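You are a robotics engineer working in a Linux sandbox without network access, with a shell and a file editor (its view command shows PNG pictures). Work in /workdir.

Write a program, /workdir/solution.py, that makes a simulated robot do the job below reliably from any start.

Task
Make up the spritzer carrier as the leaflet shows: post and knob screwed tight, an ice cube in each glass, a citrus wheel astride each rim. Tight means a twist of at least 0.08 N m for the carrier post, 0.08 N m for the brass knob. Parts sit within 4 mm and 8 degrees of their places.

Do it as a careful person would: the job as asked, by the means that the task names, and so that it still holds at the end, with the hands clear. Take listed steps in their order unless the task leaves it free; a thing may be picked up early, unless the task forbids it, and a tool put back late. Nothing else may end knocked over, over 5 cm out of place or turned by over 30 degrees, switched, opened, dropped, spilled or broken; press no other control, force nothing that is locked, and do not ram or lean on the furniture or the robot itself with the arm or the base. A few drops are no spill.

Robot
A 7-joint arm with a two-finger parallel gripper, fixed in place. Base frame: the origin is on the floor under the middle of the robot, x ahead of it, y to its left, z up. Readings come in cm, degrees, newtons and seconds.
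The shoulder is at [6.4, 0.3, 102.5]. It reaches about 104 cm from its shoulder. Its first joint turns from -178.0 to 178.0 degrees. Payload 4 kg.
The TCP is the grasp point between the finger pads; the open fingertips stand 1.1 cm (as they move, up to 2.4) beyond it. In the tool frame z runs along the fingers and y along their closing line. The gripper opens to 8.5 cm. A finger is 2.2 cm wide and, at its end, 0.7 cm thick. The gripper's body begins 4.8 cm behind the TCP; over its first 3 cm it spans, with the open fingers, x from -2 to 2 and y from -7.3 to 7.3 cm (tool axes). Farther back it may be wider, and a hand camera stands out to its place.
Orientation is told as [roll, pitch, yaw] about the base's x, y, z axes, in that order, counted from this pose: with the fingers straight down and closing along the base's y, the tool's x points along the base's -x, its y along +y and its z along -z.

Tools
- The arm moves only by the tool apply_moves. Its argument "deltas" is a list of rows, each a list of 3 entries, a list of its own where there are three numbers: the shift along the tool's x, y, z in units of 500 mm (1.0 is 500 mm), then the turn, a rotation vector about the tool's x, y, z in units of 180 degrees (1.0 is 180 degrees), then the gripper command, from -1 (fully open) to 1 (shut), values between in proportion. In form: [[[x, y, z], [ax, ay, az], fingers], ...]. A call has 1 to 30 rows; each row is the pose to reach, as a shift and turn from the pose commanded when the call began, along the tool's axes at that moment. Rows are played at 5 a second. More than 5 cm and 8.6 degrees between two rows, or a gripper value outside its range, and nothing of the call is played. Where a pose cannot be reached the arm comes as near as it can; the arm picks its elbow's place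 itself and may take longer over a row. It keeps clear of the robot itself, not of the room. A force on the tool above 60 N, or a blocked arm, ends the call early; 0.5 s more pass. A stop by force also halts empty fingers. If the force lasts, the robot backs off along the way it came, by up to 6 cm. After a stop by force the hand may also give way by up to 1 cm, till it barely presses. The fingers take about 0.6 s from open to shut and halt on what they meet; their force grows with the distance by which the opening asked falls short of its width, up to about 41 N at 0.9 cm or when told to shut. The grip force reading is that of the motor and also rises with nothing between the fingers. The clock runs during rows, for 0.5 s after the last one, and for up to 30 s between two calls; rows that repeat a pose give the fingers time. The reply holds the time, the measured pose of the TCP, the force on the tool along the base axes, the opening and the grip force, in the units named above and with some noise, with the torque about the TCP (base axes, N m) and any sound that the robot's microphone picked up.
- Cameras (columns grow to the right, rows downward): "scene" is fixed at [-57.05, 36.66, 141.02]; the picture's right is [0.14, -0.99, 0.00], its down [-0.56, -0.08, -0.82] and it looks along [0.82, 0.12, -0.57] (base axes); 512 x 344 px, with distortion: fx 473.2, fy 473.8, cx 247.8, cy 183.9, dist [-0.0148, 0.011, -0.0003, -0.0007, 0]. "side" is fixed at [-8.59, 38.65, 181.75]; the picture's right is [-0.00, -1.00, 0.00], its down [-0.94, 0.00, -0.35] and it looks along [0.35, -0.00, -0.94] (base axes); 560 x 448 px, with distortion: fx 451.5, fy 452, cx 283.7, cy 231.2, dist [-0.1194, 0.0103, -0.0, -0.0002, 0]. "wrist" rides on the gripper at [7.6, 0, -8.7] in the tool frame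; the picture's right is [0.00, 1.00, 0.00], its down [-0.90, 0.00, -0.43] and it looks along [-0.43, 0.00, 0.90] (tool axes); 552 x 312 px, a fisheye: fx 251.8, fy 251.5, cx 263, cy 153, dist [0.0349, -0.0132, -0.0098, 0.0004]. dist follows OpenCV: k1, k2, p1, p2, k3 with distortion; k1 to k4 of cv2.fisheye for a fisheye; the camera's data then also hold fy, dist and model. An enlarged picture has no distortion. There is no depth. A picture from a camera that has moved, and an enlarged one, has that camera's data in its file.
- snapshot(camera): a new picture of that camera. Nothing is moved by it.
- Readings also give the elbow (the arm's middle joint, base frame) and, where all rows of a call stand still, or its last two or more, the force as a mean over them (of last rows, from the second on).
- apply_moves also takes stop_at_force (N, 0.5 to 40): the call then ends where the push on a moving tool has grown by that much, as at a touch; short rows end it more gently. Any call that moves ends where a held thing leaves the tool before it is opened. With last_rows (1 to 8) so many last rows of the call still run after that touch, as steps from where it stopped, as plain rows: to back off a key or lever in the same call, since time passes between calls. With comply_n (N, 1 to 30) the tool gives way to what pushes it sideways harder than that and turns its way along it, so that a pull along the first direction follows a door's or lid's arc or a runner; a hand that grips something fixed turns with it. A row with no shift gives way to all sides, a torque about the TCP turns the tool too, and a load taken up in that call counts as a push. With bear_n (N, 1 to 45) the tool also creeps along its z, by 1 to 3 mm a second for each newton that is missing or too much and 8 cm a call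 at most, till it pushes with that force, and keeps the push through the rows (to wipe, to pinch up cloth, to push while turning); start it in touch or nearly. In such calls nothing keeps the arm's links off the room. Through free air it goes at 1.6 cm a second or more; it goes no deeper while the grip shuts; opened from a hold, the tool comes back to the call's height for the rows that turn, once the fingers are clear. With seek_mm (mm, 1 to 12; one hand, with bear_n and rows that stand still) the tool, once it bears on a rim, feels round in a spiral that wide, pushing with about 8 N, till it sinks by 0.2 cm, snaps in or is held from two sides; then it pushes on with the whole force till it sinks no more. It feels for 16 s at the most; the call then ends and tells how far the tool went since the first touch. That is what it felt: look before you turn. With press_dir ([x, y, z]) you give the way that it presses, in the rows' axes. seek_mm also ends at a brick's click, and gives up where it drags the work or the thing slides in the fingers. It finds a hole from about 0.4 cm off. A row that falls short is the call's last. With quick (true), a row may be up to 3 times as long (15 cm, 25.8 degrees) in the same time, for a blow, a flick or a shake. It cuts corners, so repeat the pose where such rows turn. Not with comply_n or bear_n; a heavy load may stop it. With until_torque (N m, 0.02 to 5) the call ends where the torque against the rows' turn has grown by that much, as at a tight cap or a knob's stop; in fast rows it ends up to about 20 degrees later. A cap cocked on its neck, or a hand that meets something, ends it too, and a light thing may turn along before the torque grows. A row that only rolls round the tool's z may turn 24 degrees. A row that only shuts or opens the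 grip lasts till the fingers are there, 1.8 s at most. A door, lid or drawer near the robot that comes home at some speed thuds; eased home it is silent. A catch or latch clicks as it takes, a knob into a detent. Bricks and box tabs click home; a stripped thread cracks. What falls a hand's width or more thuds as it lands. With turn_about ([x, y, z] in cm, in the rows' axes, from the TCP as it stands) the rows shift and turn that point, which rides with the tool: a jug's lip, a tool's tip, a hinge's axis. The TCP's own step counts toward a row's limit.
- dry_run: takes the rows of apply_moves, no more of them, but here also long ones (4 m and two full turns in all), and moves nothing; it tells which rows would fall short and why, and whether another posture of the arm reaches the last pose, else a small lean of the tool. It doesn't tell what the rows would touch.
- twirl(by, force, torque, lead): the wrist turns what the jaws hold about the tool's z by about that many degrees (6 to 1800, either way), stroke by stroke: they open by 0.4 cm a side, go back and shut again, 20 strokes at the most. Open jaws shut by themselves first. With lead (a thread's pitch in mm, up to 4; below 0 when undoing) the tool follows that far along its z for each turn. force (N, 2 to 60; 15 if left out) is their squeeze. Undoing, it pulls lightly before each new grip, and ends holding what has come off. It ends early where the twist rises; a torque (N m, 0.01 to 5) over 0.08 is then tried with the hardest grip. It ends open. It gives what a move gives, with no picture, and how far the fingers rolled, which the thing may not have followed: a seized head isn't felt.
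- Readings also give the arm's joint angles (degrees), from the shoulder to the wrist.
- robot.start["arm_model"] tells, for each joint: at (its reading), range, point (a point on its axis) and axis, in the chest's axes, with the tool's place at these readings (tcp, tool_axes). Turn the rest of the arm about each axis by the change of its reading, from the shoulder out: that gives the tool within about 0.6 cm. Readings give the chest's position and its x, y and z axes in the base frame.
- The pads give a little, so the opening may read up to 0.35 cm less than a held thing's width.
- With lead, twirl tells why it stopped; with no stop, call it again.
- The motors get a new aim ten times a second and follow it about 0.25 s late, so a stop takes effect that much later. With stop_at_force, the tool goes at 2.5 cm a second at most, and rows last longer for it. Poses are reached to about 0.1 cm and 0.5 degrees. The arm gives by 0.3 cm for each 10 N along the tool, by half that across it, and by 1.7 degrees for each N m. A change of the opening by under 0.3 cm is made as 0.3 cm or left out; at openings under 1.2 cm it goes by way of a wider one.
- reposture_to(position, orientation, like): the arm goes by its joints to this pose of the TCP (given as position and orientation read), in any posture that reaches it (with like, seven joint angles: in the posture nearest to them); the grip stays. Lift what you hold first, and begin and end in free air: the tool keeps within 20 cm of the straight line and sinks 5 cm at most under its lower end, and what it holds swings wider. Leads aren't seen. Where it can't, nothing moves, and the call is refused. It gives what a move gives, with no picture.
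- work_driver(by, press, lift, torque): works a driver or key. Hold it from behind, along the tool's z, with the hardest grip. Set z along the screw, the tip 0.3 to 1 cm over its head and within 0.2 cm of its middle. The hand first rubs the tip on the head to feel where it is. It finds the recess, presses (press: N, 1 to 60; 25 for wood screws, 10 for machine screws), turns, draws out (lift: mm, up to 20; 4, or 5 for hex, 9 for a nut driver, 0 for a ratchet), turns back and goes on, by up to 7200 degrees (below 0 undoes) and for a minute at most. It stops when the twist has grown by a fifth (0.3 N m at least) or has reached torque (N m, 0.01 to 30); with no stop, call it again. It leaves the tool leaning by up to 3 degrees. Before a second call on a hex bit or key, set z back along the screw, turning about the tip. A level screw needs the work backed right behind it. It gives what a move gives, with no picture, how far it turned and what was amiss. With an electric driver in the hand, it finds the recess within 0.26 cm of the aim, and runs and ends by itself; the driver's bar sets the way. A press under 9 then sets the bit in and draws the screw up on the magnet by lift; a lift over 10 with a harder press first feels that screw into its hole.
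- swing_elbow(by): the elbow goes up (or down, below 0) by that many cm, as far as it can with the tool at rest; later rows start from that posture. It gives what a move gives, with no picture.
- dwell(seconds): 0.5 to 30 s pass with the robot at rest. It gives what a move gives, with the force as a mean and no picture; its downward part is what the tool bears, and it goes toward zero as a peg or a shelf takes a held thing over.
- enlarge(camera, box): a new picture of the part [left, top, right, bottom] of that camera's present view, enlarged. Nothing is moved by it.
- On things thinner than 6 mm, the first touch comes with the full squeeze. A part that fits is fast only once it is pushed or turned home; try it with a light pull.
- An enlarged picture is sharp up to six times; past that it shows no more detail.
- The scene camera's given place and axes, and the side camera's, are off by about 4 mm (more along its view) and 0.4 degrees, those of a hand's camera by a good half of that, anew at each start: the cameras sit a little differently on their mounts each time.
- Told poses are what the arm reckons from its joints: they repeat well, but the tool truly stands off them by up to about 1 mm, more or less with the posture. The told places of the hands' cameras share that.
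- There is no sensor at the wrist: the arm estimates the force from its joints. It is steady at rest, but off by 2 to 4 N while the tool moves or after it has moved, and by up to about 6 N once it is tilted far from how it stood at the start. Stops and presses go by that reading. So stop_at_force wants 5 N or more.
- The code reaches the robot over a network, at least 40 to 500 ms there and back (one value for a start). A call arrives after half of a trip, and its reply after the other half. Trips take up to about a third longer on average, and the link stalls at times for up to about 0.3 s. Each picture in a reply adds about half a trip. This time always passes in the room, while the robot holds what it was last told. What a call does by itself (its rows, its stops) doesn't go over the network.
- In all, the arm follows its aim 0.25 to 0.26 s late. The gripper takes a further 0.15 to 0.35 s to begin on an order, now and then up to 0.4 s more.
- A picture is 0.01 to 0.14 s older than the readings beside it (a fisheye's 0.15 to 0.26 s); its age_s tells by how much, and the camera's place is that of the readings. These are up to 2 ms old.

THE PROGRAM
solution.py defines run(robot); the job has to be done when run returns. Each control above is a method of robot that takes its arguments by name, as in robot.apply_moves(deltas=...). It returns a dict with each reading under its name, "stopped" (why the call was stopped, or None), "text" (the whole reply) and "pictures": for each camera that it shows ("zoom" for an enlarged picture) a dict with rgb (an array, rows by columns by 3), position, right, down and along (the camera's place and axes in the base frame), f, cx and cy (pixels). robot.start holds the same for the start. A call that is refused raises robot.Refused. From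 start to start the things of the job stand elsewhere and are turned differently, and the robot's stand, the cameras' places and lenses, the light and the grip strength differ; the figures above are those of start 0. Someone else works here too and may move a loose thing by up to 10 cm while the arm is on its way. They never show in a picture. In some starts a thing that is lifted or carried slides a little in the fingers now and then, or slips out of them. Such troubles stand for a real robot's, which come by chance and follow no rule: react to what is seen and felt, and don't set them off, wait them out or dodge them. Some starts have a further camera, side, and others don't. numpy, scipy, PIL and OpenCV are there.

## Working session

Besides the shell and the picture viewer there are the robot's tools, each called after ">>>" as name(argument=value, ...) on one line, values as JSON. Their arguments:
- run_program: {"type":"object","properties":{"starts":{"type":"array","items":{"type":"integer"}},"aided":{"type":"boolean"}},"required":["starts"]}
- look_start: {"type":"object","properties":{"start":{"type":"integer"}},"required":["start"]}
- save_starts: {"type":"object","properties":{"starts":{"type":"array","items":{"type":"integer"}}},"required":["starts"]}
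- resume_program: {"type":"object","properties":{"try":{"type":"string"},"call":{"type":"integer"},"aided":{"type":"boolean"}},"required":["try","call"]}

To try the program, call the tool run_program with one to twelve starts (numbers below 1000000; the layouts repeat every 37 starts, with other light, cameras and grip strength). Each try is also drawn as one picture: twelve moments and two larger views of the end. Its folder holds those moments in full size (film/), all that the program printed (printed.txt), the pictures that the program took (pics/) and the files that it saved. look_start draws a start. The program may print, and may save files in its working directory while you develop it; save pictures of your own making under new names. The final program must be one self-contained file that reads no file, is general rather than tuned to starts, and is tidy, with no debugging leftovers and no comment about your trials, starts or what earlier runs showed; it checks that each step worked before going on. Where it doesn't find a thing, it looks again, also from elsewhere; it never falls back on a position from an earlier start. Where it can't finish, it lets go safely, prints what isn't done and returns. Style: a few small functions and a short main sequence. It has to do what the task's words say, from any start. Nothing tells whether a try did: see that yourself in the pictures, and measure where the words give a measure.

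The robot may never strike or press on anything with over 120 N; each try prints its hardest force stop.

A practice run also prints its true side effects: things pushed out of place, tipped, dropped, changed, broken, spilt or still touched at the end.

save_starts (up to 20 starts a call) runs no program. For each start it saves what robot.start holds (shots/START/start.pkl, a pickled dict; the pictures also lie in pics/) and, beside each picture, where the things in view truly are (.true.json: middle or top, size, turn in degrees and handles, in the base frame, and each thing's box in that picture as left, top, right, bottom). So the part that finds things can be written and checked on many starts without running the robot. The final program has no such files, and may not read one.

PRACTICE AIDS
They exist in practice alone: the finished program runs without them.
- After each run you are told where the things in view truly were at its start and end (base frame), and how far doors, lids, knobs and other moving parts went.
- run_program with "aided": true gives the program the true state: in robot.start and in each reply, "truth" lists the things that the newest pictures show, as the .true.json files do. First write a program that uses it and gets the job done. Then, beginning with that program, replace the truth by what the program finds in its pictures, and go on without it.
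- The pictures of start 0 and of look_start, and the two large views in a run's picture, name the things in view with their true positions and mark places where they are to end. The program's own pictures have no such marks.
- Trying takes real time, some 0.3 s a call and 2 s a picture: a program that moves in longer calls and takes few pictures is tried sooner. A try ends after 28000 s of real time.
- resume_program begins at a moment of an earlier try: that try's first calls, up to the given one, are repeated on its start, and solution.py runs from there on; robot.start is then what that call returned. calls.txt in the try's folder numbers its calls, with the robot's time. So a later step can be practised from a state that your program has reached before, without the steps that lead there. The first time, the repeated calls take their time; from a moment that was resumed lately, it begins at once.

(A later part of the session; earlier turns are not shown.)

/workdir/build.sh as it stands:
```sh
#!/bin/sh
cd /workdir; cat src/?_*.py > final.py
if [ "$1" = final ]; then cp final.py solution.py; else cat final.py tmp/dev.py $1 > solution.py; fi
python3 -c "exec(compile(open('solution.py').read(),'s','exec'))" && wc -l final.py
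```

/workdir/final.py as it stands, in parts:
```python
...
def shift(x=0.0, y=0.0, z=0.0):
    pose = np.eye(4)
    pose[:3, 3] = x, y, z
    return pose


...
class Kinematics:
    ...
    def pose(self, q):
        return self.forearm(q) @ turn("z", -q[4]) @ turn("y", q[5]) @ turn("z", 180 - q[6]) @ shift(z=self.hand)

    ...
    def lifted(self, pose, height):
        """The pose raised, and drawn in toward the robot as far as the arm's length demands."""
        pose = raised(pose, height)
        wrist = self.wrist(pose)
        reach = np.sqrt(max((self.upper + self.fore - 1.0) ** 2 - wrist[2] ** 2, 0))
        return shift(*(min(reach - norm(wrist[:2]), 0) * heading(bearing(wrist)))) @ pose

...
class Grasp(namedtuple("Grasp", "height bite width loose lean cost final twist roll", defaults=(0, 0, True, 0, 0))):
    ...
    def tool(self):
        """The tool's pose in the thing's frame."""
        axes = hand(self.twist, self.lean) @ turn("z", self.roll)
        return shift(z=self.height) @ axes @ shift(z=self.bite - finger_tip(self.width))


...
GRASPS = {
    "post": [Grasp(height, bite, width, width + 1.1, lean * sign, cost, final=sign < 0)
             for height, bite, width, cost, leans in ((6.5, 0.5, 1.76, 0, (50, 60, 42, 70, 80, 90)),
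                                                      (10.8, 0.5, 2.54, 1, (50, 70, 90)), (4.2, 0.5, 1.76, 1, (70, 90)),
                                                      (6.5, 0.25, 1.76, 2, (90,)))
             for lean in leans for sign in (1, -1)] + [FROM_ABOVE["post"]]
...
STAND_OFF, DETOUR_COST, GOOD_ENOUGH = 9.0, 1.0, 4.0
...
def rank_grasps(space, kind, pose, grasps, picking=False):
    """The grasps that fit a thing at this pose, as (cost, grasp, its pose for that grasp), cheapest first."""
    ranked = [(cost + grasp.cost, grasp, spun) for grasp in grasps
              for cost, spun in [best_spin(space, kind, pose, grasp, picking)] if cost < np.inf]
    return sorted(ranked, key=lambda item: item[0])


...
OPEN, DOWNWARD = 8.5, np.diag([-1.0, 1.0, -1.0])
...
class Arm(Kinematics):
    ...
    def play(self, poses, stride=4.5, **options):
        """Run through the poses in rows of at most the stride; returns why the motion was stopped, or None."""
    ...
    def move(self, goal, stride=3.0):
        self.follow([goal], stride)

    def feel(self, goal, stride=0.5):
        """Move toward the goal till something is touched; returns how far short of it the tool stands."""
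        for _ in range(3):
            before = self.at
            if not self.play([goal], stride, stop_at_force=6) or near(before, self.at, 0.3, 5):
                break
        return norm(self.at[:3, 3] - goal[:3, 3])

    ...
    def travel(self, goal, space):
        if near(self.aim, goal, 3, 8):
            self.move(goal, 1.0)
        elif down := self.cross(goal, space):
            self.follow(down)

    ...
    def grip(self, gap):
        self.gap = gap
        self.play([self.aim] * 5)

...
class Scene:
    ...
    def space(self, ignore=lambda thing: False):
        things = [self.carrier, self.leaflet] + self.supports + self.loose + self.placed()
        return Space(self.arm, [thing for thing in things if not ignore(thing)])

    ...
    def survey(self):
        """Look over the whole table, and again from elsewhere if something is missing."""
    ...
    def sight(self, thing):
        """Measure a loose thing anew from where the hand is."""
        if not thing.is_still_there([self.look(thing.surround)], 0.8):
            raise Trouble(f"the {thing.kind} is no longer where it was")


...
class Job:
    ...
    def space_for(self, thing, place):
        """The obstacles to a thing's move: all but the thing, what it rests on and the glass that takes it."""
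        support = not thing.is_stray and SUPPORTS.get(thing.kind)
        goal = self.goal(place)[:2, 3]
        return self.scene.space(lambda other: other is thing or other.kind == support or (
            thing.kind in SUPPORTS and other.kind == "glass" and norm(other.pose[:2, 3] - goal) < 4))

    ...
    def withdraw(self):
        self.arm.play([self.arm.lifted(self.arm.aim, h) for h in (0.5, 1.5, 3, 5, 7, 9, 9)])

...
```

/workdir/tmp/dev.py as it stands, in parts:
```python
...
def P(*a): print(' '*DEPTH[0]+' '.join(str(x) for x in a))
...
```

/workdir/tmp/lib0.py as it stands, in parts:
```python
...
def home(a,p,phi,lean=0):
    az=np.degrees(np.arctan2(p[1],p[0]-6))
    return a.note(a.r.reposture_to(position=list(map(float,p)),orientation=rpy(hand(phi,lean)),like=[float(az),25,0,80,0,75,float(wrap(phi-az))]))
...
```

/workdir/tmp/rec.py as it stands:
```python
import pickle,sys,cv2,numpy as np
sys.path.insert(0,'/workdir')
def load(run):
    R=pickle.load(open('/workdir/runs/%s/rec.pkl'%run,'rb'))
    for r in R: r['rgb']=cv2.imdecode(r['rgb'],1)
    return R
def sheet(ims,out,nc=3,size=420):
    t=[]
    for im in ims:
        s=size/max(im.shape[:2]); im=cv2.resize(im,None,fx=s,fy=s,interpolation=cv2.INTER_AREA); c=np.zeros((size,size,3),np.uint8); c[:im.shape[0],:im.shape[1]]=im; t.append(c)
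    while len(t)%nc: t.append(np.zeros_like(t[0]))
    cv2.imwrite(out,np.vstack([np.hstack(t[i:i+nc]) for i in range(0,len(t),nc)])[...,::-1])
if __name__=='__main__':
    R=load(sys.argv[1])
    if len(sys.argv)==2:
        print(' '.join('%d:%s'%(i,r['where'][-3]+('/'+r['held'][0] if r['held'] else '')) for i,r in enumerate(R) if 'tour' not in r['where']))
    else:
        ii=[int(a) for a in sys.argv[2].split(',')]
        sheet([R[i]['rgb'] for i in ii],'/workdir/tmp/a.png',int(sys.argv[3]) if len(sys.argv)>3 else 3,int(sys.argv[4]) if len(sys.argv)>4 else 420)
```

```bash
cd /workdir; python3 tmp/rec.py 095_start21 57,61,73,85 4 380; ls runs/095_start21; sed -n '225,229p' runs/095_start21/calls.txt | cut -c1-300; grep -rn "broken" runs/*/ --include=*.txt -l | head; grep -h -A7 "close_on cube" runs/08[5-9]_start*/log.txt runs/09*_start*/log.txt | grep -E "apply_m 5 " | grep -v "gap 8\." | sed 's/.*gap //' | awk '{print $1,$2}' | python3 -c "
import sys,numpy as np
a=np.array([[float(x) for x in l.split()] for l in sys.stdin]); print(len(a)); print(np.histogram(a[:,1],[0,1,3,5,7,9,11,13,15,17,19,22,30,50])); print(np.histogram(a[:,0],np.arange(2.3,2.75,.04)))"
```

```text
calls.txt
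film
film.png
log.txt
pics
printed.txt
rec.pkl
solution.py
225 707.7 s apply_moves
226 711.5 s apply_moves
227 713.9 s apply_moves
228 715.5 s apply_moves
229 717.5 s apply_moves
301
(array([  8,   0,   9,  66, 124,  82,  12,   0,   0,   0,   0,   0,   0]), array([ 0,  1,  3,  5,  7,  9, 11, 13, 15, 17, 19, 22, 30, 50]))
(array([  3,   5,   0,   0,   0,   1,   6,  82, 177,  27,   0]), array([2.3 , 2.34, 2.38, 2.42, 2.46, 2.5 , 2.54, 2.58, 2.62, 2.66, 2.7 ,
       2.74]))
```

View /workdir/tmp/a.png

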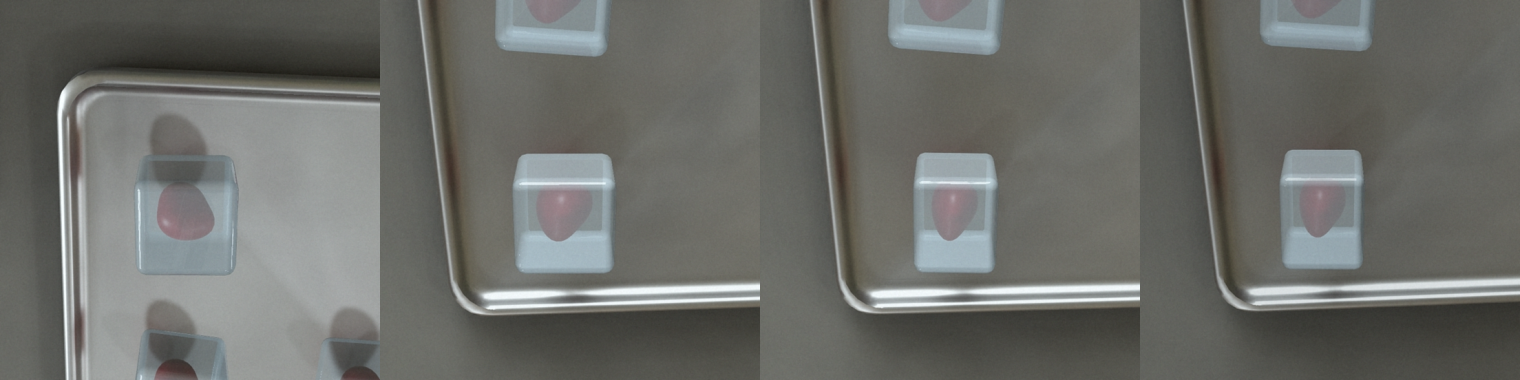

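```bash
cd /workdir; ls tmp/*.py | tr '\n' ' '; cat tmp/exp6.py; grep -l "ICE_GRIP" runs/*/solution.py | while read f; do echo $(echo $f | cut -c6-8) $(grep -h "^ICE_GRIP" $f); done | uniq | awk '{k=$0; sub(/^[0-9]+ /,"",k); if(k!=p) print; p=k}'; for f in runs/08[7-9]_start*/log.txt runs/095*/log.txt; do echo $(echo $f | cut -c6-17) $(grep -h -A7 "close_on cube" $f | grep -E "apply_m 5 " | grep -v "gap 8\." | sed 's/.*gap //' | awk '{print $1"/"$2}' | head -4) "| glass" $(grep -h -A7 "close_on glass" $f | grep -E "apply_m 5 " | grep -v "gap 8\." | sed 's/.*gap //' | awk '{print $1"/"$2}' | head -2); done
```

```text
tmp/arm0.py tmp/berry.py tmp/cal.py tmp/cf.py tmp/cg.py tmp/cg2.py tmp/chaos.py tmp/chk.py tmp/ck.py tmp/ck2.py tmp/ck3.py tmp/cubes.py tmp/cy.py tmp/d.py tmp/dev.py tmp/drops.py tmp/e.py tmp/e1.py tmp/ed.py tmp/exp.py tmp/exp2.py tmp/exp3.py tmp/exp4.py tmp/exp5.py tmp/exp6.py tmp/exp7.py tmp/exp_shake.py tmp/g.py tmp/g1.py tmp/g2.py tmp/g3.py tmp/kin.py tmp/lay.py tmp/lay2.py tmp/leaf.py tmp/lg.py tmp/lib0.py tmp/lw.py tmp/mc.py tmp/mc10.py tmp/mc2.py tmp/mc3.py tmp/mc5.py tmp/mc6.py tmp/mc7.py tmp/mc8.py tmp/mc9.py tmp/mks.py tmp/mm.py tmp/mont.py tmp/o1.py tmp/o2.py tmp/o3.py tmp/o4.py tmp/o5.py tmp/off.py tmp/pd.py tmp/pt.py tmp/q.py tmp/r215.py tmp/rec.py tmp/ring.py tmp/s.py tmp/s38.py tmp/sc.py tmp/sl.py tmp/sub.py tmp/t.py tmp/t1.py tmp/t10.py tmp/t2.py tmp/t3.py tmp/t4.py tmp/t5.py tmp/t6.py tmp/t7.py tmp/t8.py tmp/t9.py tmp/truth.py tmp/vis0.py tmp/vt.py tmp/w.py tmp/wide.py tmp/wide2.py tmp/wide3.py tmp/x.py tmp/x1.py tmp/x2.py tmp/x3.py tmp/x4.py tmp/x5.py tmp/x6.py tmp/x7.py tmp/x8.py tmp/x9.py tmp/y1.py tmp/y2.py tmp/y3.py # experiment: drag physics
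def tr(kind,xyz):
    JOB.arm.travel(shift(*xyz[:2],TABLE+22)@hand(bearing(xyz-JOB.arm.shoulder),0),JOB.scene.space()); JOB.arm.picture(xyz+rings((9,0))); return true_of(kind,xyz)
def _run(robot):
    job=Job(robot); sc=job.scene; sc.survey(); out=[]
    for kind,n in (('cube',1),('wheel',3),('glass',0)):
        if not n: continue
        th=min((t for t in sc.loose if t.kind==kind),key=lambda t:abs(norm(t.middle-job.arm.shoulder)-55))
        plan=plan_shift(sc.space(lambda o:o is th or o.kind==SUPPORTS[kind]),kind,th.pose,sc.area,ON_TABLE[kind][0].rest,lambda s:True)
        job.take(th,plan); job.set_aside(plan.target); th.look=ON_TABLE[kind][0]; sc.begun.add('post')
        for k in range(n):
            P('EXP before',kind,fmt(th.pose),tr(kind,th.middle))
            P('EXP step',plan_drag(sc.space(lambda o:o is th),th,sc.area)[1])
            job.drag(th); job.recover()
            P('EXP after',tr(kind,th.middle))
            old=list(sc.loose); sc.survey(); th=next((t for t in sc.loose if not any(t is o for o in old)),th)
023 ICE_GRIP, ICE_RELEASE = 2.68, 3.0
046 ICE_GRIP, ICE_RELEASE = 2.6, 3.0
050 ICE_GRIP, ICE_RELEASE = 2.45, 3.0
069 ICE_GRIP, ICE_RELEASE = 2.38, 3.0
087_start206 2.64/6.5 2.64/5.8 2.64/7.6 2.64/7.3 | glass 5.79/31.4 5.72/31.7
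087_start207 2.64/8.5 2.64/9.4 2.64/8.2 2.61/10.0 | glass 5.81/30.0 5.78/29.3
087_start208 2.6/9.4 2.6/9.2 2.6/8.7 2.65/9.4 | glass 5.67/40.8 5.77/40.5
087_start209 2.62/7.9 2.62/7.1 2.62/8.0 2.62/7.6 | glass 5.77/43.2 5.71/43.7
087_start210 2.6/8.0 2.56/8.0 2.6/12.1 2.64/9.4 | glass 5.79/36.0 5.76/36.1
087_start211 2.62/9.9 2.62/7.3 2.62/7.3 2.62/9.0 | glass 5.74/40.9 5.66/40.6
087_start213 2.65/8.9 2.61/9.5 2.61/8.5 2.61/8.7 | glass 5.69/34.5 5.77/33.3
087_start214 2.65/6.5 2.65/6.5 2.65/7.0 2.65/6.4 | glass 0.0/22.1 5.77/26.7
087_start215 | glass
087_start216 2.64/7.6 2.64/5.8 2.64/5.4 2.64/5.9 | glass 5.8/21.9 5.68/21.8
087_start217 2.59/9.3 2.62/8.2 2.62/9.2 2.62/8.3 | glass 5.76/34.9 5.79/34.8
087_start218 2.64/6.2 2.64/7.1 2.64/7.1 2.64/7.6 | glass 5.8/29.7 5.8/29.8
088_start215 2.63/8.3 2.63/7.7 2.6/9.4 2.63/8.1 | glass 5.77/43.3 5.8/44.0
088_start219 2.61/9.9 2.64/8.2 2.64/8.6 2.64/8.4 | glass 5.81/38.6 5.78/38.8
088_start220 2.64/9.0 2.64/7.0 2.59/8.9 2.64/8.9 | glass 5.76/31.4 5.69/31.4
088_start221 2.64/6.9 2.64/6.9 2.64/7.2 2.64/7.1 | glass 5.8/28.0 5.8/27.6
088_start222 2.6/8.6 2.64/9.4 2.64/9.1 2.64/8.1 | glass 5.76/42.7 5.68/42.4
088_start223 2.59/10.9 2.57/7.8 2.59/9.2 2.57/9.2 | glass 5.71/42.4 5.81/43.0
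088_start224 2.59/9.6 2.62/9.0 2.59/10.4 2.59/9.1 | glass 5.77/33.7 5.81/33.7
088_start225 2.6/10.5 2.64/8.3 2.64/9.3 | glass 5.8/30.1 5.68/31.0
088_start226 2.64/7.7 2.6/9.6 2.6/9.9 2.64/8.6 | glass 0.0/26.7 5.74/36.6
088_start227 2.65/6.6 2.65/7.3 2.65/7.2 2.65/6.3 | glass 5.67/28.6 5.75/28.9
088_start228 2.69/4.7 2.65/6.5 2.65/5.5 2.65/5.9 | glass 5.75/23.0 5.73/22.6
088_start229 2.64/7.5 2.64/7.4 2.64/7.3 2.64/7.4 | glass 5.72/33.5 5.76/33.7
089_start230 2.64/7.2 2.64/7.6 2.64/6.3 2.64/7.1 | glass 5.69/20.4 5.8/20.9
089_start231 2.6/10.3 2.6/10.5 2.6/11.6 2.6/10.4 | glass 5.68/40.1 5.76/40.0
089_start232 2.6/8.7 2.65/7.5 2.6/9.9 2.65/8.5 | glass 5.8/34.8 5.8/34.8
089_start233 2.65/8.6 2.65/8.6 2.65/8.1 2.6/9.7 | glass 5.75/30.9 5.75/30.5
089_start234 2.59/9.7 2.59/10.1 2.62/7.8 2.59/9.5 | glass 5.71/33.7 5.81/33.6
089_start235 2.65/5.5 2.65/5.6 2.65/5.8 2.68/5.7 | glass 5.8/22.1 5.77/21.9
089_start236 2.61/9.9 2.61/11.3 2.61/10.2 2.61/9.7 | glass 5.71/37.2 5.77/35.8
089_start237 2.62/8.2 2.62/9.1 2.59/10.0 2.59/9.9 | glass 5.71/33.0 5.67/33.1
089_start238 2.58/9.7 2.58/9.6 2.58/9.4 | glass 5.81/37.1 5.78/37.7
089_start239 2.62/8.5 2.62/9.0 2.62/7.0 2.62/7.3 | glass 5.74/37.7 5.74/37.7
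089_start240 2.64/6.5 2.64/5.3 2.64/6.5 | glass 5.72/25.1 5.8/24.5
089_start241 2.69/4.4 2.69/4.6 2.69/4.6 2.69/5.5 | glass 5.79/19.8 5.79/19.8
095_start10/ 2.69/4.3 2.69/5.0 2.69/4.7 2.69/5.0 | glass 5.81/20.1 5.81/19.7
095_start12/ 2.58/9.2 2.58/10.1 2.65/8.0 2.58/10.5 | glass 5.71/41.7 0.0/33.6
095_start14/ 2.62/7.2 2.62/9.0 2.62/7.4 2.62/7.5 | glass 5.71/35.1 5.77/34.7
095_start20/ 2.64/5.9 2.68/5.1 2.68/4.6 2.68/5.4 | glass 5.72/24.2 5.81/23.1
095_start21/ 2.55/9.3 2.58/12.1 2.36/0.0 2.36/0.1 | glass 5.81/43.8 5.74/43.6
095_start22/ 2.65/8.0 2.65/8.2 2.58/9.4 2.65/8.8 | glass 5.81/41.5 5.81/40.6
095_start23/ 2.64/8.6 2.64/8.8 2.61/10.3 2.64/8.8 | glass 5.68/37.8 5.78/37.4
095_start24/ 2.64/7.9 2.64/8.3 2.6/9.4 2.64/8.1 | glass 5.76/37.4 5.72/38.0
```

```bash
cd /workdir; cat > tmp/exp8.py <<'E'
# experiment: squeeze the ice harder and harder
def _run(robot):
    job=Job(robot); sc=job.scene; sc.survey(); arm=job.arm
    place=next(p for p in sc.places if p.kind=='cube')
    for n,th in enumerate([t for t in sc.loose if t.kind=='cube']):
        picks=rank_grasps(job.space_for(th,place),'cube',th.pose,GRASPS['cube'][:1],True)
        if not picks: continue
        _,grasp,th.pose=picks[0]; arm.gap=OPEN
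        arm.travel(arm.lifted(th.pose@grasp.tool@shift(z=-STAND_OFF),0),sc.space()); sc.sight(th)
        arm.gap=grasp.loose; arm.move(arm.lifted(th.pose@grasp.tool@shift(z=-STAND_OFF+1.5),0)); arm.feel(th.pose@grasp.tool)
        back=(4.2,3.05)[n%2]; out=[]
        for g in np.arange(2.66,1.9,-0.04):
            try: arm.grip(g)
            except Trouble: out.append('L')
            out.append('%.2f:%.2f/%.1f'%(g,arm.reply['finger_gap'],arm.reply['grasp_force']))
            broken=arm.reply['grasp_force']<1 and g<2.5
            try: arm.grip(back)
            except Trouble: pass
            if broken: break
        P('EXP',back,' '.join(out)); arm.grip(4.2); job.withdraw()
E
./build.sh tmp/exp8.py
```

```text
1644 final.py
```

>>> run_program(starts=[21,10])

```text
start 21: the program ran to its end; ended at 250 s after 127 calls; force stops 0; side effects: sp ice broken; sp ice broken; sp ice broken; sp ice broken; picture: runs/096_start21/film.png
truly, at the start (base frame, cm): spritzer carrier middle [37.4, 45.8, 76.0], turned -141.0 degrees; spritzer glass middle [9.2, 55.4, 78.2], turned -112.0 degrees; berry ice cube middle [40.5, 19.2, 75.9], turned -54.0 degrees; lime wheel middle [55.9, 35.9, 76.9], turned 24.0 degrees; spritzer glass middle [19.2, 63.4, 78.2], turned 33.0 degrees; berry ice cube middle [44.6, 14.7, 75.9], turned -50.0 degrees; lemon wheel middle [58.0, 31.1, 76.9], turned 24.0 degrees; spritzer glass middle [16.8, 38.5, 78.2], turned 53.0 degrees; berry ice cube middle [45.0, 23.2, 75.9], turned -46.0 degrees; lime wheel middle [60.1, 26.4, 76.9], turned 24.0 degrees; spritzer glass middle [27.5, 67.4, 78.2], turned -145.0 degrees; berry ice cube middle [49.0, 18.8, 75.9], turned -42.0 degrees; lemon wheel middle [62.2,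 21.6, 76.9], turned 24.0 degrees; carrier post middle [4.7, 73.3, 75.4], turned -16.0 degrees; brass knob middle [22.0, 52.0, 75.6], turned 148.0 degrees; ice dish middle [44.8, 19.0, 74.6], turned -48.0 degrees
truly, at the end (base frame, cm): spritzer carrier middle [37.4, 45.8, 76.0], turned -141.0 degrees; spritzer glass middle [9.2, 55.4, 78.2], turned -112.0 degrees; berry ice cube middle [40.6, 19.1, 75.9], turned -54.0 degrees; lime wheel middle [55.9, 35.9, 76.9], turned 24.0 degrees; spritzer glass middle [19.2, 63.4, 78.2], turned 33.0 degrees; berry ice cube middle [44.6, 14.7, 75.9], turned -50.0 degrees; lemon wheel middle [58.0, 31.1, 76.9], turned 24.0 degrees; spritzer glass middle [16.8, 38.5, 78.2], turned 53.0 degrees; berry ice cube middle [44.9, 23.2, 75.9], turned -46.0 degrees; lime wheel middle [60.1, 26.4, 76.9], turned 24.0 degrees; spritzer glass middle [27.5, 67.4, 78.2], turned -145.0 degrees; berry ice cube middle [49.1, 18.8, 75.9], turned -42.0 degrees; lemon wheel middle [62.2, 21.6, 76.9], turned 24.0 degrees; carrier post middle [4.7, 73.3, 75.4], turned -16.0 degrees; brass knob middle [22.0, 52.0, 75.6], turned 148.0 degrees; ice dish middle [44.8, 19.0, 74.6], turned -48.0 degrees
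0 done 103 s  []

start 10: the program ran to its end; ended at 468 s after 211 calls; force stops 0; side effects: none; picture: runs/096_start10/film.png
truly, at the start (base frame, cm): spritzer carrier middle [50.8, 37.3, 76.0], turned -46.0 degrees; spritzer glass middle [19.4, 58.1, 78.2], turned -54.0 degrees; berry ice cube middle [50.7, 14.2, 75.9], turned -64.0 degrees; lime wheel middle [66.1, 29.5, 76.9], turned 32.0 degrees; spritzer glass middle [22.7, 48.1, 78.2], turned -118.0 degrees; berry ice cube middle [53.9, 9.1, 75.9], turned -60.0 degrees; lemon wheel middle [68.8, 25.1, 76.9], turned 32.0 degrees; spritzer glass middle [34.4, 44.6, 78.2], turned 177.0 degrees; berry ice cube middle [55.8, 17.4, 75.9], turned -56.0 degrees; lime wheel middle [71.5, 20.6, 76.9], turned 32.0 degrees; spritzer glass middle [32.5, 58.2, 78.2], turned -149.0 degrees; berry ice cube middle [59.0, 12.3, 75.9], turned -52.0 degrees; lemon wheel middle [74.3, 16.2, 76.9], turned 32.0 degrees; carrier post middle [44.4, 59.7, 75.4], turned -44.0 degrees; brass knob middle [28.3, 39.0, 75.6], turned 49.0 degrees; ice dish middle [54.8, 13.3, 74.6], turned -58.0 degrees
truly, at the end (base frame, cm): spritzer carrier middle [50.8, 37.3, 76.0], turned -46.0 degrees; spritzer glass middle [19.4, 58.1, 78.2], turned -54.0 degrees; berry ice cube middle [50.7, 14.3, 75.9], turned -64.0 degrees; lime wheel middle [66.1, 29.5, 76.9], turned 32.0 degrees; spritzer glass middle [22.7, 48.1, 78.2], turned -118.0 degrees; berry ice cube middle [53.9, 9.2, 75.9], turned -60.0 degrees; lemon wheel middle [68.8, 25.1, 76.9], turned 32.0 degrees; spritzer glass middle [34.4, 44.6, 78.2], turned 177.0 degrees; berry ice cube middle [55.8, 17.4, 75.9], turned -56.0 degrees; lime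 wheel middle [71.5, 20.6, 76.9], turned 32.0 degrees; spritzer glass middle [32.5, 58.2, 78.2], turned -149.0 degrees; berry ice cube middle [59.0, 12.3, 75.9], turned -52.0 degrees; lemon wheel middle [74.3, 16.2, 76.9], turned 32.0 degrees; carrier post middle [44.4, 59.7, 75.4], turned -44.0 degrees; brass knob middle [28.3, 39.0, 75.6], turned 49.0 degrees; ice dish middle [54.8, 13.3, 74.6], turned -58.0 degrees
0 done 188 s  []
```

```bash
cd /workdir; grep -h EXP runs/096_start*/log.txt
```

```text
EXP 4.2 2.66:2.71/1.7 2.62:2.71/2.4 2.58:2.71/2.0 2.54:2.71/3.1 2.50:2.69/3.7 2.46:2.69/4.4 2.42:2.69/5.1 2.38:2.69/5.5 2.34:2.64/5.6 2.30:2.64/7.6 2.26:2.64/6.7 2.22:2.64/7.9 2.18:2.59/9.7 2.14:2.59/9.3 2.10:2.59/11.3 2.06:2.59/11.1 2.02:2.59/11.6 1.98:2.57/10.8 1.94:2.52/11.2 1.90:2.52/11.7
EXP 3.05 2.66:2.76/1.7 2.62:2.71/1.9 2.58:2.69/2.0 2.54:2.69/1.8 2.50:2.69/2.9 2.46:2.64/3.7 2.42:2.64/3.1 2.38:2.64/4.7 2.34:2.59/5.0 2.30:2.59/5.9 2.26:2.59/7.4 2.22:2.59/7.1 2.18:2.59/7.9 2.14:2.57/9.0 2.10:2.57/8.8 2.06:2.57/9.9 2.02:2.57/11.3 1.98:2.57/11.0 1.94:2.57/12.3 1.90:2.57/11.6
EXP 4.2 2.66:2.76/1.5 2.62:2.71/1.7 2.58:2.71/1.4 2.54:2.71/3.4 2.50:2.69/4.3 2.46:2.69/4.1 2.42:2.69/5.6 2.38:2.69/5.8 2.34:2.64/5.8 2.30:2.64/7.0 2.26:2.64/7.5 2.22:2.64/7.3 2.18:2.59/10.0 2.14:2.59/9.2 2.10:2.59/11.4 2.06:2.59/11.8 2.02:2.59/11.4 1.98:2.59/11.5 1.94:2.59/12.0 1.90:2.57/11.8
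EXP 3.05 2.66:2.76/2.1 2.62:2.71/1.6 2.58:2.71/2.6 2.54:2.69/3.1 2.50:2.69/3.3 2.46:2.69/3.9 2.42:2.69/5.0 2.38:2.69/5.1 2.34:2.64/5.6 2.30:2.64/7.4 2.26:2.64/6.8 2.22:2.64/7.9 2.18:2.59/8.6 2.14:2.59/9.0 2.10:2.59/11.2 2.06:2.59/11.3 2.02:2.59/11.0 1.98:2.59/11.4 1.94:2.59/11.7 1.90:2.59/12.3
EXP 4.2 2.66:2.74/2.6 2.62:2.70/3.2 2.58:2.70/3.6 2.54:2.62/7.7 2.50:2.62/5.4 2.46:2.62/7.0 2.42:2.62/8.0 2.38:2.58/10.1 2.34:2.55/14.1 2.30:2.55/13.8 2.26:2.47/12.3 2.22:2.43/13.4 2.18:2.43/16.5 2.14:2.39/16.6 2.10:2.36/16.2 2.06:2.32/18.6 2.02:2.32/17.5 1.98:2.24/14.1 1.94:2.24/17.0 1.90:2.20/17.8
EXP 3.05 2.66:2.74/2.0 2.62:2.62/7.9 L 2.58:2.55/0.1 2.54:2.55/0.2 2.50:2.47/0.0 2.46:2.47/0.0
EXP 4.2 2.66:2.74/1.7 2.62:2.62/7.6 L 2.58:2.62/0.0 2.54:2.51/0.1 2.50:2.51/0.0 2.46:2.43/0.0
EXP 3.05 2.66:2.74/2.3 2.62:2.70/4.1 L 2.58:2.58/0.0 2.54:2.51/0.0 2.50:2.51/0.0 2.46:2.39/0.0
```

```bash
cd /workdir; grep -B22 "EXP 3.05" runs/096_start21/log.txt | sed -n '8,23p' | cut -c1-200; echo; for f in $(grep -l "cube is not in the fingers\|cube has slid" runs/0[2-8]*/log.txt); do echo $f $(grep -h "^ICE_GRIP" $(dirname $f)/solution.py | cut -c24-) S=$(grep -h -A7 "close_on glass" $f | grep -E "apply_m 5 " | grep -v "gap 8\." | sed 's/.*gap //' | awk '{print $2}' | head -2| tail -1) $(grep -h -A8 "close_on cube" $f | grep -E "apply_m [0-9]+  " | grep -E "gap 2\." | sed 's/.*gap //' | awk '{print $1"/"$2}' | head -9); done | head -40
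```

```text
-> sight 0.96 [ 44.52  14.61  75.9 ] 
#74 apply_m 2  t 144.8 r65 [44.5, 14.6, 86.27] F [1.3, -0.1, 0.6] gap 4.29 0.1 q19,27,-1,108,1,43,18 
#75 apply_m 16 {'stop_at_force': 6} t 148.6 r66 [44.49, 14.6, 78.76] F [-0.3, -1.0, 1.9] gap 4.29 0.0 q19,36,-1,112,1,31,18 
#76 apply_m 5  t 150.6 r67 [44.48, 14.6, 78.76] F [-0.4, -1.0, 2.0] gap 2.74 2.0 q19,36,-1,112,1,31,18 
#77 apply_m 5  t 152.2 r68 [44.48, 14.6, 78.76] F [-0.3, -1.0, 1.8] gap 3.04 0.0 q19,36,-1,112,1,31,18 
#78 apply_m 5  t 153.7 r68 [44.48, 14.6, 78.76] F [-0.4, -1.0, 1.9] gap 2.62 7.9 q19,36,-1,112,1,31,18 
#79 apply_m 5  t 155.5 r69 [44.48, 14.6, 78.76] F [-0.4, -1.0, 2.0] gap 3.08 0.1 q19,36,-1,112,1,31,18 
#80 apply_m 5  t 157.3 r70 [44.47, 14.6, 78.71] F [-0.5, -1.1, 2.0] gap 2.55 0.1 q19,36,-1,112,1,31,18 ['stopped in row 5: the held thing left the tool; the commanded pose is now the measured one']
#81 apply_m 5  t 159.3 r70 [44.47, 14.6, 78.71] F [-0.6, -1.2, 2.0] gap 3.08 0.0 q19,36,-1,112,1,31,18 
#82 apply_m 5  t 161.1 r71 [44.47, 14.59, 78.71] F [-0.6, -1.3, 2.0] gap 2.55 0.2 q19,36,-1,112,1,31,18 
#83 apply_m 5  t 163.0 r71 [44.47, 14.59, 78.71] F [-0.5, -1.2, 1.9] gap 3.08 0.1 q19,36,-1,112,1,31,18 
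#84 apply_m 5  t 165.0 r72 [44.47, 14.6, 78.71] F [-0.5, -1.1, 2.1] gap 2.47 0.0 q19,36,-1,112,1,31,18 
#85 apply_m 5  t 166.9 r73 [44.47, 14.59, 78.71] F [-0.5, -1.2, 2.0] gap 3.08 0.0 q19,36,-1,112,1,31,18 
#86 apply_m 5  t 168.9 r73 [44.47, 14.59, 78.71] F [-0.6, -1.2, 2.1] gap 2.47 0.0 q19,36,-1,112,1,31,18 
#87 apply_m 5  t 170.7 r74 [44.47, 14.6, 78.71] F [-0.6, -1.2, 2.0] gap 3.08 0.1 q19,36,-1,112,1,31,18 
EXP 3.05 2.66:2.74/2.0 2.62:2.62/7.9 L 2.58:2.55/0.1 2.54:2.55/0.2 2.50:2.47/0.0 2.46:2.47/0.0

runs/047_start66/log.txt 2.6, 3.0 S=24.5 2.73/2.7 2.73/2.9 2.73/2.3 2.73/2.1 2.73/2.6 2.73/3.3 2.73/2.5 2.73/2.1 2.85/1.8
runs/061_start145/log.txt 2.45, 3.0 S=43.6 2.6/9.5 2.6/9.3 2.65/2.5 2.52/0.0 2.39/0.1 2.39/0.1 2.44/0.1 2.44/0.1
```

```bash
cd /workdir; cat > tmp/exp8.py <<'E'
# experiment: grip the ice again and again in different ways
WAYS=[(2.38,),(2.66,),(3.05,2.74,2.43),(2.28,)]
def _run(robot):
    job=Job(robot); sc=job.scene; sc.survey(); arm=job.arm; rng=np.random.default_rng(1)
    place=next(p for p in sc.places if p.kind=='cube')
    for n,th in enumerate([t for t in sc.loose if t.kind=='cube']):
        picks=rank_grasps(job.space_for(th,place),'cube',th.pose,GRASPS['cube'][:1],True)
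        if not picks: continue
        _,grasp,th.pose=picks[0]; arm.gap=OPEN
        arm.travel(arm.lifted(th.pose@grasp.tool@shift(z=-STAND_OFF),0),sc.space()); sc.sight(th)
        arm.gap=grasp.loose; arm.move(arm.lifted(th.pose@grasp.tool@shift(z=-STAND_OFF+1.5),0)); arm.feel(th.pose@grasp.tool)
        out=[]; home=arm.aim
        for k in range(20):
            for g in WAYS[n]:
                try: arm.grip(g)
                except Trouble: out.append('L')
                if g<3: out.append('%.2f/%.0f'%(arm.reply['finger_gap'],arm.reply['grasp_force']))
            broken=arm.reply['grasp_force']<0.6
            try:
                arm.grip(4.2); arm.play([home@shift(y=rng.normal()*.07)])
            except Trouble: pass
            if broken: break
        P('EXP',WAYS[n],k+1,' '.join(out)); arm.grip(4.2); job.withdraw()
E
./build.sh tmp/exp8.py
```

```text
1644 final.py
```

>>> run_program(starts=[21,209,215,145])

```text
start 21: the program ran to its end; ended at 402 s after 236 calls; force stops 0; side effects: sp ice broken; picture: runs/097_start21/film.png
truly, at the start (base frame, cm): spritzer carrier middle [37.4, 45.8, 76.0], turned -141.0 degrees; spritzer glass middle [9.2, 55.4, 78.2], turned -112.0 degrees; berry ice cube middle [40.5, 19.2, 75.9], turned -54.0 degrees; lime wheel middle [55.9, 35.9, 76.9], turned 24.0 degrees; spritzer glass middle [19.2, 63.4, 78.2], turned 33.0 degrees; berry ice cube middle [44.6, 14.7, 75.9], turned -50.0 degrees; lemon wheel middle [58.0, 31.1, 76.9], turned 24.0 degrees; spritzer glass middle [16.8, 38.5, 78.2], turned 53.0 degrees; berry ice cube middle [45.0, 23.2, 75.9], turned -46.0 degrees; lime wheel middle [60.1, 26.4, 76.9], turned 24.0 degrees; spritzer glass middle [27.5, 67.4, 78.2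], turned -145.0 degrees; berry ice cube middle [49.0, 18.8, 75.9], turned -42.0 degrees; lemon wheel middle [62.2, 21.6, 76.9], turned 24.0 degrees; carrier post middle [4.7, 73.3, 75.4], turned -16.0 degrees; brass knob middle [22.0, 52.0, 75.6], turned 148.0 degrees; ice dish middle [44.8, 19.0, 74.6], turned -48.0 degrees
truly, at the end (base frame, cm): spritzer carrier middle [37.4, 45.8, 76.0], turned -141.0 degrees; spritzer glass middle [9.2, 55.4, 78.2], turned -112.0 degrees; berry ice cube middle [40.6, 19.3, 75.9], turned -54.0 degrees; lime wheel middle [55.9, 35.9, 76.9], turned 24.0 degrees; spritzer glass middle [19.2, 63.4, 78.2], turned 33.0 degrees; berry ice cube middle [44.6, 14.7, 75.9], turned -50.0 degrees; lemon wheel middle [58.0, 31.1, 76.9], turned 24.0 degrees; spritzer glass middle [16.8, 38.5, 78.2], turned 53.0 degrees; berry ice cube middle [44.9, 23.3, 75.9], turned -46.0 degrees; lime wheel middle [60.1, 26.4, 76.9], turned 24.0 degrees; spritzer glass middle [27.5, 67.4, 78.2], turned -145.0 degrees; berry ice cube middle [49.0, 18.6, 75.9], turned -42.0 degrees; lemon wheel middle [62.2, 21.6, 76.9], turned 24.0 degrees; carrier post middle [4.7, 73.3, 75.4], turned -16.0 degrees; brass knob middle [22.0, 52.0, 75.6], turned 148.0 degrees; ice dish middle [44.8, 19.0, 74.6], turned -48.0 degrees
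0 done 165 s  []

start 209: the program ran to its end; ended at 611 s after 332 calls; force stops 0; side effects: none; picture: runs/097_start209/film.png
truly, at the start (base frame, cm): spritzer carrier middle [41.2, 47.6, 76.0], turned 104.0 degrees; spritzer glass middle [8.7, 62.0, 78.2], turned 116.0 degrees; berry ice cube middle [46.3, 19.7, 75.9], turned -33.0 degrees; lime wheel middle [60.4, 36.1, 76.9], turned 49.0 degrees; spritzer glass middle [30.2, 31.8, 78.2], turned 140.0 degrees; berry ice cube middle [51.7, 17.0, 75.9], turned -29.0 degrees; lemon wheel middle [64.3, 32.6, 76.9], turned 49.0 degrees; spritzer glass middle [18.5, 57.9, 78.2], turned -171.0 degrees; berry ice cube middle [49.0, 25.0, 75.9], turned -25.0 degrees; lime wheel middle [68.2, 29.2, 76.9], turned 49.0 degrees; spritzer glass middle [19.8, 76.1, 78.2], turned 71.0 degrees; berry ice cube middle [54.4, 22.3, 75.9], turned -21.0 degrees; lemon wheel middle [72.1, 25.8, 76.9], turned 49.0 degrees; carrier post middle [26.3, 69.8, 75.4], turned 36.0 degrees; brass knob middle [12.0, 48.1, 75.6], turned -136.0 degrees; ice dish middle [50.3, 21.0, 74.6], turned -27.0 degrees
truly, at the end (base frame, cm): spritzer carrier middle [41.2, 47.6, 76.0], turned 104.0 degrees; spritzer glass middle [8.7, 62.0, 78.2], turned 116.0 degrees; berry ice cube middle [46.3, 19.8, 75.9], turned -33.0 degrees; lime wheel middle [60.4, 36.1, 76.9], turned 49.0 degrees; spritzer glass middle [30.2, 31.8, 78.2], turned 140.0 degrees; berry ice cube middle [51.6, 16.9, 75.9], turned -29.0 degrees; lemon wheel middle [64.3, 32.6, 76.9], turned 49.0 degrees; spritzer glass middle [18.5, 57.9, 78.2], turned -171.0 degrees; berry ice cube middle [49.1, 25.1, 75.9], turned -25.0 degrees; lime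 wheel middle [68.2, 29.2, 76.9], turned 49.0 degrees; spritzer glass middle [19.8, 76.1, 78.2], turned 71.0 degrees; berry ice cube middle [54.5, 22.4, 75.9], turned -21.0 degrees; lemon wheel middle [72.1, 25.8, 76.9], turned 49.0 degrees; carrier post middle [26.3, 69.8, 75.4], turned 36.0 degrees; brass knob middle [12.0, 48.1, 75.6], turned -136.0 degrees; ice dish middle [50.4, 21.0, 74.6], turned -27.0 degrees
0 done 231 s  []

start 215: the program ran to its end; ended at 672 s after 331 calls; force stops 0; side effects: none; picture: runs/097_start215/film.png
truly, at the start (base frame, cm): spritzer carrier middle [44.6, 54.1, 76.0], turned 42.0 degrees; spritzer glass middle [33.0, 38.9, 78.2], turned -84.0 degrees; berry ice cube middle [48.5, 27.0, 75.9], turned -75.0 degrees; lime wheel middle [60.8, 41.5, 76.9], turned 36.0 degrees; spritzer glass middle [23.5, 81.5, 78.2], turned -178.0 degrees; berry ice cube middle [50.6, 21.4, 75.9], turned -71.0 degrees; lemon wheel middle [63.8, 37.3, 76.9], turned 36.0 degrees; spritzer glass middle [28.2, 69.0, 78.2], turned -177.0 degrees; berry ice cube middle [54.0, 29.1, 75.9], turned -67.0 degrees; lime wheel middle [66.9, 33.1, 76.9], turned 36.0 degrees; spritzer glass middle [18.0, 66.1, 78.2], turned 53.0 degrees; berry ice cube middle [56.2, 23.5, 75.9], turned -63.0 degrees; lemon wheel middle [69.9, 28.9, 76.9], turned 36.0 degrees; carrier post middle [35.7, 75.1, 75.4], turned 137.0 degrees; brass knob middle [24.0, 47.2, 75.6], turned -166.0 degrees; ice dish middle [52.3, 25.2, 74.6], turned -69.0 degrees
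truly, at the end (base frame, cm): spritzer carrier middle [44.6, 54.1, 76.0], turned 42.0 degrees; spritzer glass middle [33.0, 38.9, 78.2], turned -84.0 degrees; berry ice cube middle [48.7, 27.0, 75.9], turned -74.0 degrees; lime wheel middle [60.8, 41.5, 76.9], turned 36.0 degrees; spritzer glass middle [23.5, 81.5, 78.2], turned -178.0 degrees; berry ice cube middle [50.7, 21.5, 75.9], turned -70.0 degrees; lemon wheel middle [63.8, 37.3, 76.9], turned 36.0 degrees; spritzer glass middle [28.2, 69.0, 78.2], turned -177.0 degrees; berry ice cube middle [53.9, 29.2, 75.9], turned -66.0 degrees; lime wheel middle [66.9, 33.1, 76.9], turned 36.0 degrees; spritzer glass middle [18.0, 66.1, 78.2], turned 53.0 degrees; berry ice cube middle [56.1, 23.7, 75.9], turned -62.0 degrees; lemon wheel middle [69.9, 28.9, 76.9], turned 36.0 degrees; carrier post middle [35.7, 75.1, 75.4], turned 137.0 degrees; brass knob middle [24.0, 47.2, 75.6], turned -166.0 degrees; ice dish middle [52.3, 25.2, 74.6], turned -69.0 degrees
0 done 271 s  []

start 145: the program ran to its end; ended at 381 s after 219 calls; force stops 0; side effects: sp ice broken; sp ice broken; picture: runs/097_start145/film.png
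truly, at the start (base frame, cm): spritzer carrier middle [44.8, 41.4, 76.0], turned -48.0 degrees; spritzer glass middle [32.1, 56.2, 78.2], turned -119.0 degrees; berry ice cube middle [49.4, 16.9, 75.9], turned -61.0 degrees; lime wheel middle [63.2, 32.8, 76.9], turned 28.0 degrees; spritzer glass middle [7.0, 58.7, 78.2], turned 65.0 degrees; berry ice cube middle [52.9, 12.0, 75.9], turned -57.0 degrees; lemon wheel middle [65.6, 28.2, 76.9], turned 28.0 degrees; spritzer glass middle [18.0, 72.9, 78.2], turned 143.0 degrees; berry ice cube middle [54.3, 20.3, 75.9], turned -53.0 degrees; lime wheel middle [68.1, 23.6, 76.9], turned 28.0 degrees; spritzer glass middle [26.1, 30.3, 78.2], turned -57.0 degrees; berry ice cube middle [57.8, 15.4, 75.9], turned -49.0 degrees; lemon wheel middle [70.5, 19.0, 76.9], turned 28.0 degrees; carrier post middle [20.6, 54.6, 75.4], turned 129.0 degrees; brass knob middle [18.1, 42.2, 75.6], turned 42.0 degrees
truly, at the end (base frame, cm): spritzer carrier middle [44.8, 41.4, 76.0], turned -48.0 degrees; spritzer glass middle [32.1, 56.2, 78.2], turned -119.0 degrees; berry ice cube middle [49.5, 16.8, 75.9], turned -61.0 degrees; lime wheel middle [63.2, 32.8, 76.9], turned 28.0 degrees; spritzer glass middle [7.0, 58.7, 78.2], turned 65.0 degrees; berry ice cube middle [52.8, 11.9, 75.9], turned -56.0 degrees; lemon wheel middle [65.6, 28.2, 76.9], turned 28.0 degrees; spritzer glass middle [18.0, 72.9, 78.2], turned 143.0 degrees; berry ice cube middle [54.4, 20.3, 75.9], turned -53.0 degrees; lime wheel middle [68.1, 23.6, 76.9], turned 28.0 degrees; spritzer glass middle [26.1, 30.3, 78.2], turned -57.0 degrees; berry ice cube middle [58.1, 15.3, 75.9], turned -49.0 degrees; lemon wheel middle [70.5, 19.0, 76.9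], turned 28.0 degrees; carrier post middle [20.6, 54.6, 75.4], turned 129.0 degrees; brass knob middle [18.1, 42.2, 75.6], turned 42.0 degrees; ice dish middle [53.6, 16.1, 74.6], turned -55.0 degrees
0 done 156 s  []
```

```bash
cd /workdir; grep EXP runs/097_start*/log.txt | sed 's/runs.097_//; s/.log.txt:EXP//'
```

```text
start145 (2.38,) 11 2.60/12 2.60/12 2.60/12 2.60/9 2.60/10 2.55/12 2.55/9 2.55/9 2.55/10 2.55/9 L 2.37/0
start145 (2.66,) 20 2.73/2 2.76/1 2.73/3 2.76/1 2.73/3 2.76/2 2.73/2 2.76/2 2.73/2 2.76/2 2.73/3 2.76/2 2.73/3 2.76/2 2.73/2 2.76/1 2.73/3 2.76/2 2.73/2 2.76/2
start145 (3.05, 2.74, 2.43) 3 2.76/1 2.60/6 2.76/0 2.55/7 2.73/0 L 2.47/0
start145 (2.28,) 20 2.52/14 2.52/15 2.52/12 2.52/12 2.52/12 2.52/12 2.52/12 2.52/12 2.52/12 2.52/12 2.52/12 2.52/12 2.52/12 2.52/11 2.52/12 2.52/12 2.52/12 2.52/12 2.52/12 2.52/12
start209 (2.38,) 20 2.59/9 2.62/9 2.62/9 2.62/9 2.62/8 2.62/9 2.62/8 2.62/8 2.62/8 2.62/9 2.62/9 2.62/8 2.62/9 2.62/9 2.59/8 2.62/8 2.62/9 2.62/8 2.62/9 2.62/8
start209 (2.66,) 20 2.73/2 2.73/3 2.76/2 2.73/3 2.76/2 2.73/3 2.62/6 2.76/1 2.73/3 2.76/2 2.73/3 2.76/2 2.73/3 2.76/2 2.73/3 2.76/2 2.73/2 2.76/1 2.73/3 2.76/2
start209 (3.05, 2.74, 2.43) 20 2.80/2 2.62/8 2.80/1 2.62/8 2.80/1 2.62/8 2.80/1 2.62/8 2.80/0 2.62/8 2.80/0 2.62/8 2.80/0 2.62/8 2.80/1 2.62/8 2.80/0 2.62/8 2.80/0 2.62/8 2.80/0 2.62/8 2.80/0 2.62/8 2.80/0 2.62/8 2.80/0 2.62/8 2.80/0 2.62/8 2.80/0 2.62/8 2.80/0 2.62/8 2.80/1 2.62/8 2.80/0 2.62/8 2.80/1 2.62/8
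start209 (2.28,) 20 2.59/12 2.59/12 2.59/12 2.59/12 2.59/12 2.59/12 2.59/12 2.59/12 2.59/12 2.59/12 2.55/12 2.55/11 2.55/12 2.59/12 2.59/12 2.59/12 2.59/12 2.59/11 2.59/12 2.59/11
start21 (2.38,) 20 2.58/9 2.55/12 2.58/10 2.55/12 2.58/10 2.55/11 2.55/12 2.58/10 2.55/11 2.58/10 2.55/11 2.51/11 2.55/10 2.55/8 2.55/9 2.55/9 2.55/10 2.55/10 2.55/10 2.55/9
start21 (2.66,) 20 2.74/3 2.77/2 2.74/2 2.77/1 2.74/3 2.77/1 2.74/3 2.77/1 2.74/3 2.77/1 2.74/3 2.77/2 2.74/3 2.77/2 2.74/2 2.77/1 2.74/2 2.77/2 2.74/2 2.77/1
start21 (3.05, 2.74, 2.43) 1 2.81/0 L 2.47/0
start21 (2.28,) 20 2.47/13 2.51/10 2.51/12 2.51/12 2.47/13 2.51/10 2.47/10 2.47/12 2.47/10 2.47/12 2.47/10 2.47/10 2.47/12 2.47/10 2.47/10 2.47/10 2.47/10 2.47/8 2.43/12 2.43/10
start215 (2.38,) 20 2.60/10 2.60/9 2.60/8 2.63/8 2.63/9 2.63/8 2.63/8 2.63/8 2.63/9 2.63/9 2.63/9 2.63/8 2.63/8 2.63/8 2.63/9 2.63/8 2.63/9 2.63/8 2.63/8 2.60/9
start215 (2.66,) 20 2.72/2 2.72/2 2.77/1 2.72/3 2.77/2 2.72/3 2.77/2 2.72/2 2.77/1 2.72/3 2.63/7 2.77/2 2.72/3 2.77/1 2.72/2 2.77/1 2.72/3 2.77/1 2.72/3 2.77/2
start215 (3.05, 2.74, 2.43) 20 2.80/1 2.63/8 2.80/1 2.63/8 2.80/1 2.63/8 2.80/0 2.63/8 2.80/1 2.63/8 2.80/0 2.63/8 2.80/0 2.63/8 2.80/1 2.63/8 2.80/0 2.63/8 2.80/1 2.63/8 2.80/0 2.63/8 2.80/0 2.63/8 2.80/0 2.63/8 2.80/1 2.63/8 2.80/0 2.63/8 2.80/1 2.63/8 2.80/1 2.63/8 2.80/1 2.63/8 2.80/0 2.63/8 2.80/1 2.63/8
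start215 (2.28,) 20 2.60/12 2.60/12 2.60/12 2.60/12 2.60/12 2.60/12 2.60/12 2.60/12 2.60/12 2.60/12 2.60/12 2.60/12 2.60/12 2.60/12 2.60/12 2.60/12 2.60/12 2.60/12 2.60/12 2.60/12
```

```bash
cd /workdir; sed -i 's/^WAYS=.*/WAYS=[(2.28,),(2.33,),(2.24,),(2.18,)]/; s/range(20)/range(14)/' tmp/exp8.py; ./build.sh tmp/exp8.py
```

```text
1644 final.py
```

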